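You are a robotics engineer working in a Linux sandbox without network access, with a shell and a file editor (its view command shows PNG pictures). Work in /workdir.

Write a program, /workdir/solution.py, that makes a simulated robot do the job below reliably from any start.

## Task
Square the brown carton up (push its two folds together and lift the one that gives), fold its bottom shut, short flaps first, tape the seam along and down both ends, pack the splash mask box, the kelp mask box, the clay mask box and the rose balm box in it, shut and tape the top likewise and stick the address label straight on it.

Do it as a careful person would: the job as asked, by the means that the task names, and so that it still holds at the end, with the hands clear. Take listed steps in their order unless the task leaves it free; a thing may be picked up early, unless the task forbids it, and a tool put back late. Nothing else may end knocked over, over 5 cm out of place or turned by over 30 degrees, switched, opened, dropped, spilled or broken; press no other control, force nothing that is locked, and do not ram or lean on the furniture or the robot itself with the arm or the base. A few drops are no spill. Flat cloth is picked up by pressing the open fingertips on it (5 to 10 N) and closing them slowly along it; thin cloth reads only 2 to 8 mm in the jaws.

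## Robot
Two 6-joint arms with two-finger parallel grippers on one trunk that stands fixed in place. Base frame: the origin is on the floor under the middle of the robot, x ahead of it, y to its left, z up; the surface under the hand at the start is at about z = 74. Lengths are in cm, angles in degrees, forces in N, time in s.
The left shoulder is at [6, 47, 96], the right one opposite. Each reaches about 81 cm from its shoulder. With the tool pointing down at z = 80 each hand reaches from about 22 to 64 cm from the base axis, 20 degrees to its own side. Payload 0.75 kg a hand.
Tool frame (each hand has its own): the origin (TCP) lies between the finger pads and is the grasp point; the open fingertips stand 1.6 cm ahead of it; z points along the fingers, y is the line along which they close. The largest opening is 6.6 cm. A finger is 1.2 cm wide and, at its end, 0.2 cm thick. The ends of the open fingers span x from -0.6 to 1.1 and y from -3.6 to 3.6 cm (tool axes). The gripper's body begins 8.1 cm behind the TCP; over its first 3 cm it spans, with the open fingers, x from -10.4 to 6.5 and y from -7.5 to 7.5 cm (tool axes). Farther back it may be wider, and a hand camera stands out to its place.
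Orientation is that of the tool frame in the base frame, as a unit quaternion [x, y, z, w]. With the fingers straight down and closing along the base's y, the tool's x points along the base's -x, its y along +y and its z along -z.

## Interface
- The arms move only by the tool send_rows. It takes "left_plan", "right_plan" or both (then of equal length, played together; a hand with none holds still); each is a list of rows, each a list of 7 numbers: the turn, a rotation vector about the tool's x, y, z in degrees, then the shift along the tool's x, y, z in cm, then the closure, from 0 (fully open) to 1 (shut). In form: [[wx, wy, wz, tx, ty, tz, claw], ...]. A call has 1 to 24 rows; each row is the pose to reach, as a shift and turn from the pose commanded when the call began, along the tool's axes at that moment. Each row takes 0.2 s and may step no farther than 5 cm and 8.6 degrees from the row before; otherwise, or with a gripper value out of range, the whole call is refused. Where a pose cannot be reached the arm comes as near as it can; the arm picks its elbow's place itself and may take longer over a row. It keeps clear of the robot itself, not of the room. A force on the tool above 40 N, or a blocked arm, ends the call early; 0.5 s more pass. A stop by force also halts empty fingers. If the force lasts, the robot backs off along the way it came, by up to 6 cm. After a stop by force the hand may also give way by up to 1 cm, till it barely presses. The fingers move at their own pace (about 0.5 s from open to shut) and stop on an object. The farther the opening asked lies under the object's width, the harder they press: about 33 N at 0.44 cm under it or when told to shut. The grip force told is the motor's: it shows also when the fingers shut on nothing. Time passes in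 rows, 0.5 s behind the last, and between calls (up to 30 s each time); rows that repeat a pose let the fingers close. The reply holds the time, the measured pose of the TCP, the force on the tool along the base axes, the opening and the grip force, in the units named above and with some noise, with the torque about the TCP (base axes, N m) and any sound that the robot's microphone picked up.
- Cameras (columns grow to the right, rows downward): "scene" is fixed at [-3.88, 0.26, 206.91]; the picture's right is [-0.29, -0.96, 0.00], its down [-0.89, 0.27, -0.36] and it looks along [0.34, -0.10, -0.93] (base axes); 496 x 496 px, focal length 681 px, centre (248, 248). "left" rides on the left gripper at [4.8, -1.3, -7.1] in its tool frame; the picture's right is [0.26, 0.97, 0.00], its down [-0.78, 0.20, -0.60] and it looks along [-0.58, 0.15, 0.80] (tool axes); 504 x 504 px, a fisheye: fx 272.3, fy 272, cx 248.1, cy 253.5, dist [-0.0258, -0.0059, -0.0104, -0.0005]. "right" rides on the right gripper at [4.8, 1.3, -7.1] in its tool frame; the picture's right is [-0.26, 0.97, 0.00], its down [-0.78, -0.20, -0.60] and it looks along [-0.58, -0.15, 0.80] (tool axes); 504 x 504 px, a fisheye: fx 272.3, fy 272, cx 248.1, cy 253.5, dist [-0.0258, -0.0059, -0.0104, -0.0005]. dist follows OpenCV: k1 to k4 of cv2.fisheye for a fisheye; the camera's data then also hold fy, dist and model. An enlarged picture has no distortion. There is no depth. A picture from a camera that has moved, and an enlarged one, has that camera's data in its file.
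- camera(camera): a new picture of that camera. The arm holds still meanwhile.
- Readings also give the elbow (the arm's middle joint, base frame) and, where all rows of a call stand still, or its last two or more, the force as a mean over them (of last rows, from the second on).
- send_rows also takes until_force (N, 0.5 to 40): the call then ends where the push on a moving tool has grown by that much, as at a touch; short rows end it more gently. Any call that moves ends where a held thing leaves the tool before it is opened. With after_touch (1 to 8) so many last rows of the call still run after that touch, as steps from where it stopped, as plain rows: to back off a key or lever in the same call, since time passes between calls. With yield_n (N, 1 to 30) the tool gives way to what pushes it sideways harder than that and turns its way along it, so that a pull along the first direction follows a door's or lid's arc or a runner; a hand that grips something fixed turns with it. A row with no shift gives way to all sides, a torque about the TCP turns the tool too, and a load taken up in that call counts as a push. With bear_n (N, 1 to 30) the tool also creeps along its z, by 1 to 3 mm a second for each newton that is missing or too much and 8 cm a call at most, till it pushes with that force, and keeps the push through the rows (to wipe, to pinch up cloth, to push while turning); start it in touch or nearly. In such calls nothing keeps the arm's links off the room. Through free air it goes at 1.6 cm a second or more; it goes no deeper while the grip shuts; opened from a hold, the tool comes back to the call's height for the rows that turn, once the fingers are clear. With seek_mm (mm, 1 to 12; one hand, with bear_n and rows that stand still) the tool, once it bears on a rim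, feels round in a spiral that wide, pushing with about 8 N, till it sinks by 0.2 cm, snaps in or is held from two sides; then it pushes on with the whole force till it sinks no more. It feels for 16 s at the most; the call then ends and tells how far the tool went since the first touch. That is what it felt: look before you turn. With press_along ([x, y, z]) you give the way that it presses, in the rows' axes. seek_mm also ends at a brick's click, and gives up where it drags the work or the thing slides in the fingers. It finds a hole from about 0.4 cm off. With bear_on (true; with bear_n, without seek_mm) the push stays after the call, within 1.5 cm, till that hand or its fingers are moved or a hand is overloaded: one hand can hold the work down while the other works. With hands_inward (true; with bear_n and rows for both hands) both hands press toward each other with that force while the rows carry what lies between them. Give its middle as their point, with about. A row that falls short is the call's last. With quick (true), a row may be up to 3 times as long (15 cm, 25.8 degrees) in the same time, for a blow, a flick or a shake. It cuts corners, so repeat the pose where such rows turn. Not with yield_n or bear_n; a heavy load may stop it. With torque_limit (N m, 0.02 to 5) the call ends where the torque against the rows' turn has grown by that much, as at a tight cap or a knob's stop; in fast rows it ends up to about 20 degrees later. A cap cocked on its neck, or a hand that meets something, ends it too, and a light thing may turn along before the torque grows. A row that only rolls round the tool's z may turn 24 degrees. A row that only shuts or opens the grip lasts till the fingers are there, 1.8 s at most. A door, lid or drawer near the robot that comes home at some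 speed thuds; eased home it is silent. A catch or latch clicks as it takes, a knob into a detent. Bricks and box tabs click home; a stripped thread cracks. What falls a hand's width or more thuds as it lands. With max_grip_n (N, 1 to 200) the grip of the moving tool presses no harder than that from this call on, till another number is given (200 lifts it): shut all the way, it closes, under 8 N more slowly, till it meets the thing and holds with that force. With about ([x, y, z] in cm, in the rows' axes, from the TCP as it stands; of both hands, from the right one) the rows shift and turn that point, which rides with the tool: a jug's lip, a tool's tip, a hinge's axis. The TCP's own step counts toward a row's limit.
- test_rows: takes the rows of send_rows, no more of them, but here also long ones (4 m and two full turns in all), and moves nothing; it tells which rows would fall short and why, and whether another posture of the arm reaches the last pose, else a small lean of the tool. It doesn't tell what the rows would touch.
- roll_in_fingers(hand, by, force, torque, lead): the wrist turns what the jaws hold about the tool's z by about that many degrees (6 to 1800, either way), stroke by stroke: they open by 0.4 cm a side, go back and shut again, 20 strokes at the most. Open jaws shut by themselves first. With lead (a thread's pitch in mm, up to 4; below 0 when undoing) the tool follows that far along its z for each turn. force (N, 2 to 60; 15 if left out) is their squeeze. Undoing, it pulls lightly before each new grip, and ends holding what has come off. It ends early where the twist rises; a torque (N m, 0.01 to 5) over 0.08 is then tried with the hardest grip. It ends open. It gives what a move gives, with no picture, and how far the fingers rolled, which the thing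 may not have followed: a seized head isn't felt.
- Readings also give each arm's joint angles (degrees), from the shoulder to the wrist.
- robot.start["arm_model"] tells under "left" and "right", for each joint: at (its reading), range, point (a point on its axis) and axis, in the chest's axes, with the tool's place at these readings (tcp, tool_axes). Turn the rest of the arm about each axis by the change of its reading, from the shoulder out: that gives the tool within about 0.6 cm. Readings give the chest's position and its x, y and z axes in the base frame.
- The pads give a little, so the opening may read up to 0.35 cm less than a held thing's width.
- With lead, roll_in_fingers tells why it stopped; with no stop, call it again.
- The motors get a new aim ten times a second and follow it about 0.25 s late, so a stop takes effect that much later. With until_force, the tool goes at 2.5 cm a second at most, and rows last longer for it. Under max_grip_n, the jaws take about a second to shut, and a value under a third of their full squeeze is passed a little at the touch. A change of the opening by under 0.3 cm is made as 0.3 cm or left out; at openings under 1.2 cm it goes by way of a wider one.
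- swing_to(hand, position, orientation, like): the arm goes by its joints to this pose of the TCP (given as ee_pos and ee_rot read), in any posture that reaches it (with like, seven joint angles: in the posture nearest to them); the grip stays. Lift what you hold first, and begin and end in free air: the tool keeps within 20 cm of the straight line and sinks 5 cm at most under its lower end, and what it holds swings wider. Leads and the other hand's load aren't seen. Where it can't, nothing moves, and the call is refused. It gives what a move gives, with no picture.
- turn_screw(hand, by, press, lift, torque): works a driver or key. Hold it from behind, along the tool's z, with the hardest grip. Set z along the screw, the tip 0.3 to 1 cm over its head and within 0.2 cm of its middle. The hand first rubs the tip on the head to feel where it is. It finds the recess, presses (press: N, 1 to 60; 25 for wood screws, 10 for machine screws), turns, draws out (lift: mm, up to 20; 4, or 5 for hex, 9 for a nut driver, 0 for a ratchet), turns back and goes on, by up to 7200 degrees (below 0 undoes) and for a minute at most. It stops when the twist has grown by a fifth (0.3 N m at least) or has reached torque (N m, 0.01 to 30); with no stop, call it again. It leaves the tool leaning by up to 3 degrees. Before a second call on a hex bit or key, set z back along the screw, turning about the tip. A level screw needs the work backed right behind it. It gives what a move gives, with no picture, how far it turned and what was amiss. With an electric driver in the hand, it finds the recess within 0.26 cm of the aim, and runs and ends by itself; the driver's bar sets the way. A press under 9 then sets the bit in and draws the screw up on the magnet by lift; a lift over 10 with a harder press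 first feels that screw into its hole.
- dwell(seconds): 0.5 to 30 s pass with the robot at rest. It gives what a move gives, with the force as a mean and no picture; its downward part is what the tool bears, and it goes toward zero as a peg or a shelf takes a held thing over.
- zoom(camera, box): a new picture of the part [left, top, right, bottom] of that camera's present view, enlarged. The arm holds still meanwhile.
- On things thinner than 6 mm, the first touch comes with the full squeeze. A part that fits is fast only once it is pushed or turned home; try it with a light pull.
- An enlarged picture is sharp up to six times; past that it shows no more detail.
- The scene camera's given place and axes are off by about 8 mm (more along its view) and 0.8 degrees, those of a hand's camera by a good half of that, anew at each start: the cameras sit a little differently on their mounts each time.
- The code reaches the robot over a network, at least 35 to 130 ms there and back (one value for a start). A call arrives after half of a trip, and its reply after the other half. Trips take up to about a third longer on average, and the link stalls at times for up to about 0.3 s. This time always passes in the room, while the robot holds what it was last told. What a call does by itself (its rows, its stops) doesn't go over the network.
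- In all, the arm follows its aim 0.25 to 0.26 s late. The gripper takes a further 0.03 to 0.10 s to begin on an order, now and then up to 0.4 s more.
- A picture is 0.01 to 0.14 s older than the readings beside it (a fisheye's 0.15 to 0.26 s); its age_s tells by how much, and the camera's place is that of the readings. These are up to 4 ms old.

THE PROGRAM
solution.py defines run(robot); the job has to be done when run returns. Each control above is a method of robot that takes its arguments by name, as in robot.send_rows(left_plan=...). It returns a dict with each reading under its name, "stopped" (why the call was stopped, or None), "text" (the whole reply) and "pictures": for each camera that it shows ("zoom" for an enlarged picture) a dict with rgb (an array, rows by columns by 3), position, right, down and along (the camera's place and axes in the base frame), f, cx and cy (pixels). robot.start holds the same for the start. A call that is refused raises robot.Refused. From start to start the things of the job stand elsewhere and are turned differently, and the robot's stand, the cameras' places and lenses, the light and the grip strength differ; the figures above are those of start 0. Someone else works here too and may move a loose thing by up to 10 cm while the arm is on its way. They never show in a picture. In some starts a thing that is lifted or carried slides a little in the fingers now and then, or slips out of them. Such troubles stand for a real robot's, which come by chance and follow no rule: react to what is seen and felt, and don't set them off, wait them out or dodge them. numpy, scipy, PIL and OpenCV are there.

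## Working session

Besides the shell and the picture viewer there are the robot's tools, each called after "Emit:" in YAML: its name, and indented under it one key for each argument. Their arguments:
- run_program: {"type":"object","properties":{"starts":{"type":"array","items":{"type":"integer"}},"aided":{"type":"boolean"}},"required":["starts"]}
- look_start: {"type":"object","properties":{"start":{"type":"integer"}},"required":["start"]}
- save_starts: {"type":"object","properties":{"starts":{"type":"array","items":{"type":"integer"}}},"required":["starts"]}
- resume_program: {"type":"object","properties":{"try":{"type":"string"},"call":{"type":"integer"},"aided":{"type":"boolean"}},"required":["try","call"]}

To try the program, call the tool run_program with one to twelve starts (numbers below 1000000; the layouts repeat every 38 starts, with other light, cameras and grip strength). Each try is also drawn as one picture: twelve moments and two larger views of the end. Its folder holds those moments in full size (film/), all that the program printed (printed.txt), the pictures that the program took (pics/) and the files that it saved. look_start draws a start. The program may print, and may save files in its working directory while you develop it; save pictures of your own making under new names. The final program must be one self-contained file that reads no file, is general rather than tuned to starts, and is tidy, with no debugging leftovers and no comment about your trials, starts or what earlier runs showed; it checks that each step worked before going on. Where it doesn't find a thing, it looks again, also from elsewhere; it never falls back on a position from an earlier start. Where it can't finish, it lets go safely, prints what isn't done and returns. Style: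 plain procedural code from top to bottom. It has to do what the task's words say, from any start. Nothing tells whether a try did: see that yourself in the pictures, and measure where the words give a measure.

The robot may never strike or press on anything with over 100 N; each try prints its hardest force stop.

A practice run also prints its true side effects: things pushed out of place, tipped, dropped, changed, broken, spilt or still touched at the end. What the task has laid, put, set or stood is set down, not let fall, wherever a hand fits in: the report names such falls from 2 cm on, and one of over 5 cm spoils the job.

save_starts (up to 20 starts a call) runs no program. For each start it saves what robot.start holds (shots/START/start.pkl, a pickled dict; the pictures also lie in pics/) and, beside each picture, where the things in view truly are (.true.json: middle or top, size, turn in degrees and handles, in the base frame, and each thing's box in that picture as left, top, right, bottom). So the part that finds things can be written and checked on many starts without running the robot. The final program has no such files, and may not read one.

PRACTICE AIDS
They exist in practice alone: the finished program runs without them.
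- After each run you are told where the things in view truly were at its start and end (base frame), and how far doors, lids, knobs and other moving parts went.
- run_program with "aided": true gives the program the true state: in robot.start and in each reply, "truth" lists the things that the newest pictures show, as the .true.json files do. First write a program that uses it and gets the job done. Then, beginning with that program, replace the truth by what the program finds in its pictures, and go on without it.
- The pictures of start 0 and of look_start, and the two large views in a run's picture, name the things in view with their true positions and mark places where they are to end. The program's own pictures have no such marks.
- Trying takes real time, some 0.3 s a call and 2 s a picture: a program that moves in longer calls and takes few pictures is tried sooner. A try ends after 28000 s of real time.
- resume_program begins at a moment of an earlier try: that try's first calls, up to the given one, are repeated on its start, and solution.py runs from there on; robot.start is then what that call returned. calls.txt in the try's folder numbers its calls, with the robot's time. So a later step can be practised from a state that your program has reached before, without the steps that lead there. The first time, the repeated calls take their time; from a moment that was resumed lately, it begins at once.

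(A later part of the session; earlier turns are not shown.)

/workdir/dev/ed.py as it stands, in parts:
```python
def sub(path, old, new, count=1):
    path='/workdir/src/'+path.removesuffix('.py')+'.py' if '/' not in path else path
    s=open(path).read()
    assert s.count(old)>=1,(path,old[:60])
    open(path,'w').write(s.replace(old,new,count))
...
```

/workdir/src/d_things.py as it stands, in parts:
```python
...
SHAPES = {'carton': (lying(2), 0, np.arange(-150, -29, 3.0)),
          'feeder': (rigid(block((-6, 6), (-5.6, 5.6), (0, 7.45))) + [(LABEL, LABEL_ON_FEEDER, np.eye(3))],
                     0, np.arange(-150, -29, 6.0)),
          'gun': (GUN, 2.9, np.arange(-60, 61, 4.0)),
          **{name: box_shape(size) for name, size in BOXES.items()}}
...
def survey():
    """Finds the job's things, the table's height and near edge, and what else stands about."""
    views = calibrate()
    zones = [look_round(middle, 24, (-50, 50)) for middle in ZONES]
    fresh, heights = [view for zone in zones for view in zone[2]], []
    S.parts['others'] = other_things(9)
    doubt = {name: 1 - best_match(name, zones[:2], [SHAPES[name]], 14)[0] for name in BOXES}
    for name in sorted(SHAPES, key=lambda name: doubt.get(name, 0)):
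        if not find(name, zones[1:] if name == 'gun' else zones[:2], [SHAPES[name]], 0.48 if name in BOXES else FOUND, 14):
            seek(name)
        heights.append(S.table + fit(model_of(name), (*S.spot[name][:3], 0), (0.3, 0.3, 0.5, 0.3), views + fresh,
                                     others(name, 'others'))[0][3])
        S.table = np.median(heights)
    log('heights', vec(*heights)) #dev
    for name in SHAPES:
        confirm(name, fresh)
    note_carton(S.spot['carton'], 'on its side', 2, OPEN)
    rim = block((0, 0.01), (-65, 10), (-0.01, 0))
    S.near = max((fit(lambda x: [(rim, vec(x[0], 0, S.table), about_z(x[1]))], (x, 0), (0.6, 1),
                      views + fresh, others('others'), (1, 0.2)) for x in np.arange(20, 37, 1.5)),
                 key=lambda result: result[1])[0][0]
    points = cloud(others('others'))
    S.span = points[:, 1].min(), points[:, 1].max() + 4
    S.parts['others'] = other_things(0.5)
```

```bash
cd /workdir && python3 - <<'E'
exec(open('dev/ed.py').read())
sub('d_things.py', """    for name in sorted(SHAPES, key=lambda name: doubt.get(name, 0)):
""", """    # the rose balm box's shape also fits a part of the kelp mask box, so that one is found before it
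    doubt['rose balm box'] = max(doubt['rose balm box'], doubt['kelp mask box'])
    for name in sorted(SHAPES, key=lambda name: doubt.get(name, 0)):
""")
E
cat dev/ed.py; cat dev/mk.sh; cat dev/final.sh; cat dev/mocks.sh; cat src/l_plan.py
```

```text
def sub(path, old, new, count=1):
    path='/workdir/src/'+path.removesuffix('.py')+'.py' if '/' not in path else path
    s=open(path).read()
    assert s.count(old)>=1,(path,old[:60])
    open(path,'w').write(s.replace(old,new,count))
def cut(path, a, b, new):
    path='/workdir/src/'+path.removesuffix('.py')+'.py' if '/' not in path else path
    s=open(path).read();i=s.index(a);j=s.index(b,i) if b else len(s)
    open(path,'w').write(s[:i]+new+s[j:])
#!/bin/bash
# usage: mk.sh < experiment
cd /workdir; cat src/*.py dev/dev.py > dev/core.py; cat dev/core.py - > solution.py; python3 -m py_compile solution.py; python3 -m pyflakes solution.py 2>/dev/null | grep -i undefined
cat src/*.py | grep -o "^def [a-z_0-9]*" | sort | uniq -d
#!/bin/bash
# the tidy build
cd /workdir; cat src/*.py | grep -v '#dev$' > solution.py; python3 -m py_compile solution.py; cp solution.py dev/final.py
python3 - <<'P'
import ast,builtins,re
s=open('/workdir/solution.py').read();t=ast.parse(s)
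names={n.id for n in ast.walk(t) if isinstance(n,ast.Name) and isinstance(n.ctx,ast.Load)}
bound={n.id for n in ast.walk(t) if isinstance(n,ast.Name) and isinstance(n.ctx,ast.Store)}|{n.name for n in ast.walk(t) if isinstance(n,(ast.FunctionDef,ast.ClassDef,ast.ExceptHandler))}|{n.arg for n in ast.walk(t) if isinstance(n,ast.arg)}|{(a.asname or a.name) for n in ast.walk(t) if isinstance(n,(ast.Import,ast.ImportFrom)) for a in n.names}
print('undefined',names-bound-set(dir(builtins)));print('unused',bound-names-{'run','_',None})
for f in ast.walk(t):
    if isinstance(f,ast.FunctionDef):
        st={n.id for n in ast.walk(f) if isinstance(n,ast.Name) and isinstance(n.ctx,ast.Store)}|{a.arg for a in f.args.args};ld={n.id for n in ast.walk(f) if isinstance(n,ast.Name) and isinstance(n.ctx,ast.Load)}
        if st-ld-{'_'}: print('unused in',f.name,st-ld-{'_'})
A=[(n.attr,type(n.ctx)) for n in ast.walk(t) if isinstance(n,ast.Attribute) and isinstance(n.value,ast.Name) and n.value.id=='S']
print('S unread',{a for a,c in A if c is ast.Store}-{a for a,c in A if c is ast.Load},'S unset',{a for a,c in A if c is ast.Load}-{a for a,c in A if c is ast.Store})
print(len(s.splitlines()),'lines, longest',max(map(len,s.splitlines())),re.findall(r'#dev|truth|pickle|open\(',s))
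P
#!/bin/bash
# usage: mocks.sh [flags] layouts...
cd /workdir; F=(); A=(); B=(); k=0
for a in "$@"; do if [[ $a == -* ]]; then F+=($a); fi; done
L=$(for a in "$@"; do [[ $a == -* ]] || echo $a; done); [ -z "$L" ] && L=$(seq 0 37)
echo $L | tr ' ' '\n' | OMP_NUM_THREADS=1 xargs -P2 -n3 timeout 200 python3 dev/mock.py ${F[@]} 2>&1 | sort -n | sed 's/ shifts / s/; s/ drags / d/; s/ cdrag / c/; s/ slides / l/; s/mock\.//'


# ---------------------------------------------------------------- planning the room

def needs(ways, cartons):
    """The room that is left, by the arms' limits and the things that must stay, when the hands go
    these ways, each with its opening, and the carton takes up these parts; and the space that it takes."""
    room = min([6] + [leeway(hand, way) for hand, _, way in ways])
    space = cartons + [part for _, opening, way in ways for pose in way for part in hand_parts(pose, opening)]
    if room > 0 and space:
        as_read = [part for hand, opening, way in ways for pose in way
                   for part in hand_parts(forward(hand, inverse(hand, pose) - S.zero[hand]), opening)]
        room = min(room, gap_between(space, others('carton', *(set(BOXES) - set(S.stuck)))),
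                   off_platform(cloud(cartons + as_read)) + 0.4)
    return room, space


def stood(x, stance, upper=OPEN):
    return placed(carton_shape(stance, 90, upper), *standing(x, stance))


def turning_needs(x):
    steps = overturning_way(x)
    steps = [apart(steps[0], 3), *steps[::2], apart(steps[-1], 3)]
    rolling = [part for roll in (30, 60, 120, 150) for part in placed(
        carton_parts(90, SHUT, OPEN), vec(*x[:2], S.table + 24), about_z(x[2]) @ about_y(-roll))]
    return needs([(hand, 6.6, [poses[hand] for poses in steps]) for hand in HANDS], stood(x, 'upright') + rolling)


def squaring_needs(x):
    frame = standing(x, 'on its side')
    left = [fold_pose(frame, 'left', corner, 0, *off) for corner, *off in ((0, 2, 9), (0, 2), (86,), (86, 2, 1.5), (86, 12, 18))]
    right = [fold_pose(frame, 'right', *step) for step in ((2, HOOK, 2, 9), (0, HOOK, 2), (45, FORK), (90, FORK), (134, FORK))]
    ways = [('left', 0, left), ('right', FORK, right)]
    cartons = placed(lying(2), *frame)
    if hardest_squeeze(frame) < 15.5:
        return -1, []
    if needs(ways, cartons)[0] > 0:
        way, frames = standing_way(frame, 90, standing(S.taping - SPIN, 'on its flaps'))
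        ways.append(('left', 4.6, way))
        cartons += [part for pose in frames[::2] for part in placed(carton_parts(90, OPEN, OPEN), *pose)]
    return needs(ways, cartons)


def dragging_needs(start, end):
    """The flat carton is first slid and then turned."""
    legs = [(a, b) for a, b in zip((start, vec(*end[:2], start[2])), (vec(*end[:2], start[2]), end)) if norm(b - a) > 1]
    return needs([(hand, 6.6, way) for leg in legs for hand, way in dragging_ways(*leg).items()],
                 [part for leg in legs for x in on_the_way(*leg)[1:] for part in model_of('carton')(x)])


def squaring_spot():
    """The nearest spot to drag the flat carton to, from which the hands can square it and stand it up."""
    here = S.spot['carton']
    spots = [vec(x, y, here[2] + turned) for x in np.arange(S.near + 8, 56, 2.0) for y in np.arange(-20, 8, 2.0)
             for turned in (0, 12, -12, 24, -24, 36, -36)]
    spots.sort(key=lambda x: norm(x[:2] - here[:2]) + abs(x[2] - here[2]))
    for least, x in product((1.1, 0.6, 0.3), spots):
        if squaring_needs(x)[0] > least and dragging_needs(here, x)[0] > least - 0.6:
            return x
    raise Failed('there is no place to square the carton up')


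def plan():
    """Chooses where the carton is taped, turned over and packed; the space for all that is kept free."""
    S.home = S.spot['gun']
    if not gun_grip(S.home):
        raise Failed('the tape gun is out of reach')
    S.taping = vec(max(40, S.near + 10.5), -10.5, -34)
    spots = [vec(x, y, yaw) for x in np.arange(max(38, S.near + 7), 45, 1.5) for y in range(-12, -1, 2)
             for yaw in (0, 5, -5)]
    S.turning = max(spots, key=lambda x: min(2.5, turning_needs(x)[0]) - 0.02 * norm(x - vec(41, -6, 0)))
    spots = [vec(max(37, S.near + 8.5), y, -27) for y in range(-2, -11, -1)]
    S.packing = max(spots, key=lambda x: min(2, needs([], stood(x, 'upright') + stood(x - SPIN, 'upright'))[0]))
    S.open_carton = stood(S.packing, 'upright', (-42, 0, -42, 0))
    S.open_carton += [part for off in corners((-1, 1), (-1.2, 1.2), [0]) for part in placed(S.open_carton[4:8], vec(*off), np.eye(3))]
    stops = [S.taping - SPIN, S.taping + SPIN, S.turning, S.packing - SPIN, S.packing, S.taping]
    S.later = turning_needs(S.turning)[1] + hand_parts(gun_grip(S.home), 6.6) \
        + [part for leg in zip(stops, stops[1:]) for x in on_the_way(*leg) for part in stood(x, 'upright')[:4]] \
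        + [part for along, lean in ((WALL_WAY + 4, -5), (-WALL_WAY, 48), (-WALL_WAY - 5, 24))
           for part in placed(GUN, *gun_frame(standing(S.taping, 'upright'), vec(along, 0, -1), lean))]
    choices = []
    for S.row in (1, -1):
        S.packings = {name: packings(standing(S.packing, 'upright'), S.open_carton, name, 2) for name in BOXES}
        hands = [len({option[0] for option in options}) for options in S.packings.values()]
        choices.append((min(hands), sum(hands) + sum(packable(name, S.spot[name]) for name in BOXES), S.row, S.packings))
    S.row, S.packings = max(choices, key=lambda choice: choice[:3])[2:]
    log('plan F', S.turning, '%.1f' % turning_needs(S.turning)[0], 'P', S.packing, 'row', S.row, [''.join(sorted({o[0][0] for o in v})) for v in S.packings.values()]) #dev


def make_room(needed, later):
    """Moves the boxes out of the space that is needed now. Where it can be done they go to spots
    that aren't needed later either and from which they can be packed. Returns those left in the way."""
    handed = []
    for _ in range(16):
        loose = [name for name in BOXES if name not in S.packed]
        in_way = [name for name in loose if gap_between(S.parts[name], needed) < 0.5]
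        astray = in_way + [name for name in loose if name not in in_way
                           and (gap_between(S.parts[name], later) < 0.5 or not packable(name, S.spot[name]))]
        if any(shift_box(name, needed + later, packable) for name in astray) \
                or any(drag_box(name) for name in astray if not grips_at(name, S.spot[name])):
            continue
        handed.append(next((name for name in astray + loose * bool(in_way) if name not in handed and hand_over(name)), None))
        if handed[-1]:
            shift_box(handed[-1], needed + later, lambda name, x: x[1] < -20 and packable(name, x))
        elif not any(shift_box(name, keep_out) for keep_out in (needed + later, needed) for name in in_way):
            break
    return [name for name in in_way if gap_between(S.parts[name], needed) < 0.25]


# ---------------------------------------------------------------- the job

def square_carton():
    """Drags the flat carton to where both hands reach it, clears the space round it and squares it up."""
    for _ in range(14):
        here = S.spot['carton']
        if abs(S.corner - 90) < 10:
            return
        room, space = squaring_needs(here)
        log('squaring room %.1f' % room) #dev
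        if room > 0.25 or S.corner > 8:
            S.stuck = make_room(space, S.later)
            if not S.stuck:
                lift_fold()
        else:
            x = squaring_spot()
            log('squaring spot', here, x) #dev
            S.stuck = make_room(dragging_needs(here, x)[1], squaring_needs(x)[1] + S.later)
            if not S.stuck:
                drag_carton(vec(*x[:2], here[2]) if norm(x[:2] - here[:2]) > 3 else x)
    raise Failed('the carton does not stay square')


def shut_bottom():
    if S.stance == 'on its side':
        stand_carton(S.taping - SPIN)
    if make_room(S.later, []):
        raise Failed('there is no room to work')
    fold_flaps(S.taping)


def free_hands():
    """Lifts both hands clear and puts down what they still hold."""
    dwell(1)
    for hand, name in list(S.carrying.items()):
        if width(hand) < 1:
            S.spot[name] = attach(pose_of(hand), invert(S.hold[hand]))[0] * vec(1, 1, 0)
            let_go(hand, 0.75)
    for hand in HANDS:
        if hand not in S.carrying and width(hand) < 1:
            grip(hand, 0.75)
        move({hand: shifted(pose_of(hand), 8 * Z)}, step=2, pushes={hand: 0 * Z})
        settle(hand)
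    for hand, name in list(S.carrying.items()):
        park(OTHER[hand])
        if name == 'gun':
            return_gun()
        else:
            set_down(name, hand, S.spot[name])
    park(*HANDS)


def recover():
    """After a mishap: frees the hands, looks at the carton, seeks what has fallen and takes a box
    that has fallen onto something down."""
    free_hands()
    if not hasattr(S, 'packings'):
        return
    see_carton(flaps=() if S.stance in ('on its side', *S.taped) else range(4))
    for name in RESTS:
        if name not in S.parts:
            seek(name)
    for name in [name for name in BOXES if name not in S.packed]:
        S.packings[name] = packings(standing(S.packing, 'upright'), S.open_carton, name, 2)
        for _ in range(3):
            if perched(name) and not shift_box(name, S.later + S.parts['carton'], packable):
                shift_box(name, S.parts['carton'])
        if perched(name):
            raise Failed(f'the {name} has fallen where the fingers cannot take it')


STEPS = [('find the things', survey), ('plan the room', plan), ('square the carton up', square_carton),
         ('fold its bottom shut', shut_bottom), ('tape the bottom', tape_seam), ('turn the carton over', turn_over),
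         ('pack the boxes', pack_boxes), ('fold the top shut', lambda: fold_flaps(S.packing)),
         ('tape the top', tape_seam), ('stick the label on', stick_label)]


def attempt(step):
    """Does a step; after a mishap it recovers and tries again."""
    failures = 0
    for tries in range(12):
        try:
            if tries:
                recover()
            step()
            return True
        except (Failed, S.robot.Refused) as trouble:
            print(f'Trouble: {trouble}.')
            log('TROUBLE', trouble, S.reply['t']); status('left'); status('right') #dev
            failures += not isinstance(trouble, Slipped)
            if failures == 4:
                break
    try:
        free_hands()
    except (Failed, S.robot.Refused) as trouble:
        print(f'Trouble in freeing the hands: {trouble}.')
    return False


def run(robot):
    begin(robot)
    return finish(0) #dev
def finish(first, last=99): #dev
    for k, (text, step) in enumerate(STEPS):
        if not first <= k <= last: continue #dev
        log('==', k, text, S.reply['t'], 'cpu %d' % time.process_time()) #dev
        if not attempt(step):
            print('Not done: ' + ', '.join(text for text, _ in STEPS[k:]) + '.')
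            return
        save(f's{k}') #dev
    park(*HANDS)
    print('The carton is packed, taped and labelled.')
```

```bash
cd /workdir && dev/mk.sh </dev/null && time dev/mocks.sh 0 1 2 3 4 5 && dev/final.sh
```

```text
                                                                       ~~~~^^^
                                                                       ~~~~^^^
         ~~~~^^
         ~~~~^^
    for s in [int(a) for a in sys.argv[1:] if a[0]!='-'] or range(38): mock(s)
    for s in [int(a) for a in sys.argv[1:] if a[0]!='-'] or range(38): mock(s)
    try: step()
    try: step()
  File "/workdir/dev/py", line 91, in mock
  File "/workdir/dev/py", line 91, in mock
  File "/workdir/dev/py", line 97, in <module>
  File "/workdir/dev/py", line 97, in <module>
  File "<string>", line 2334, in peel_label
  File "<string>", line 2334, in peel_label
  File "<string>", line 2362, in stick_label
  File "<string>", line 2362, in stick_label
Traceback (most recent call last):
Traceback (most recent call last):
TypeError: see_label() takes 2 positional arguments but 3 were given
TypeError: see_label() takes 2 positional arguments but 3 were given
undefined set()
unused set()
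S unread set() S unset set()
2536 lines, longest 134 []
real	0m23.886s
user	0m41.000s
sys	0m0.288s
```

```bash
cd /workdir && grep -n "see_label" dev/mock.py src/*.py
```

```text
dev/mock.py:47:def see_label(frame,views):return None if frame[0][2]<84 else 0
src/k_label.py:45:def see_label(frame, views, spread):
src/k_label.py:84:    return see_label(label_on_feeder(), glance(label_on_feeder()[0], 16), 0.2) is None
src/k_label.py:116:    turned = see_label(label_on_carton(), see_carton(), 0.8)
```

```bash
cd /workdir && sed -i 's/def see_label(frame,views):/def see_label(frame,views,spread):/' dev/mock.py && dev/mk.sh </dev/null && time dev/mocks.sh 0 1 2 3 4 5 && dev/final.sh
```

```text
0 OK s2 d0 c1 l3 cpu 17 
1 OK s3 d0 c1 l3 cpu 16 
2 OK s3 d0 c0 l3 cpu 19 
3 OK s3 d0 c0 l3 cpu 22 
4 OK s3 d1 c1 l4 cpu 19 
5 OK s5 d0 c1 l3 cpu 33 
undefined set()
unused set()
S unread set() S unset set()
2536 lines, longest 134 []
real	1m17.532s
user	2m10.831s
sys	0m0.467s
```

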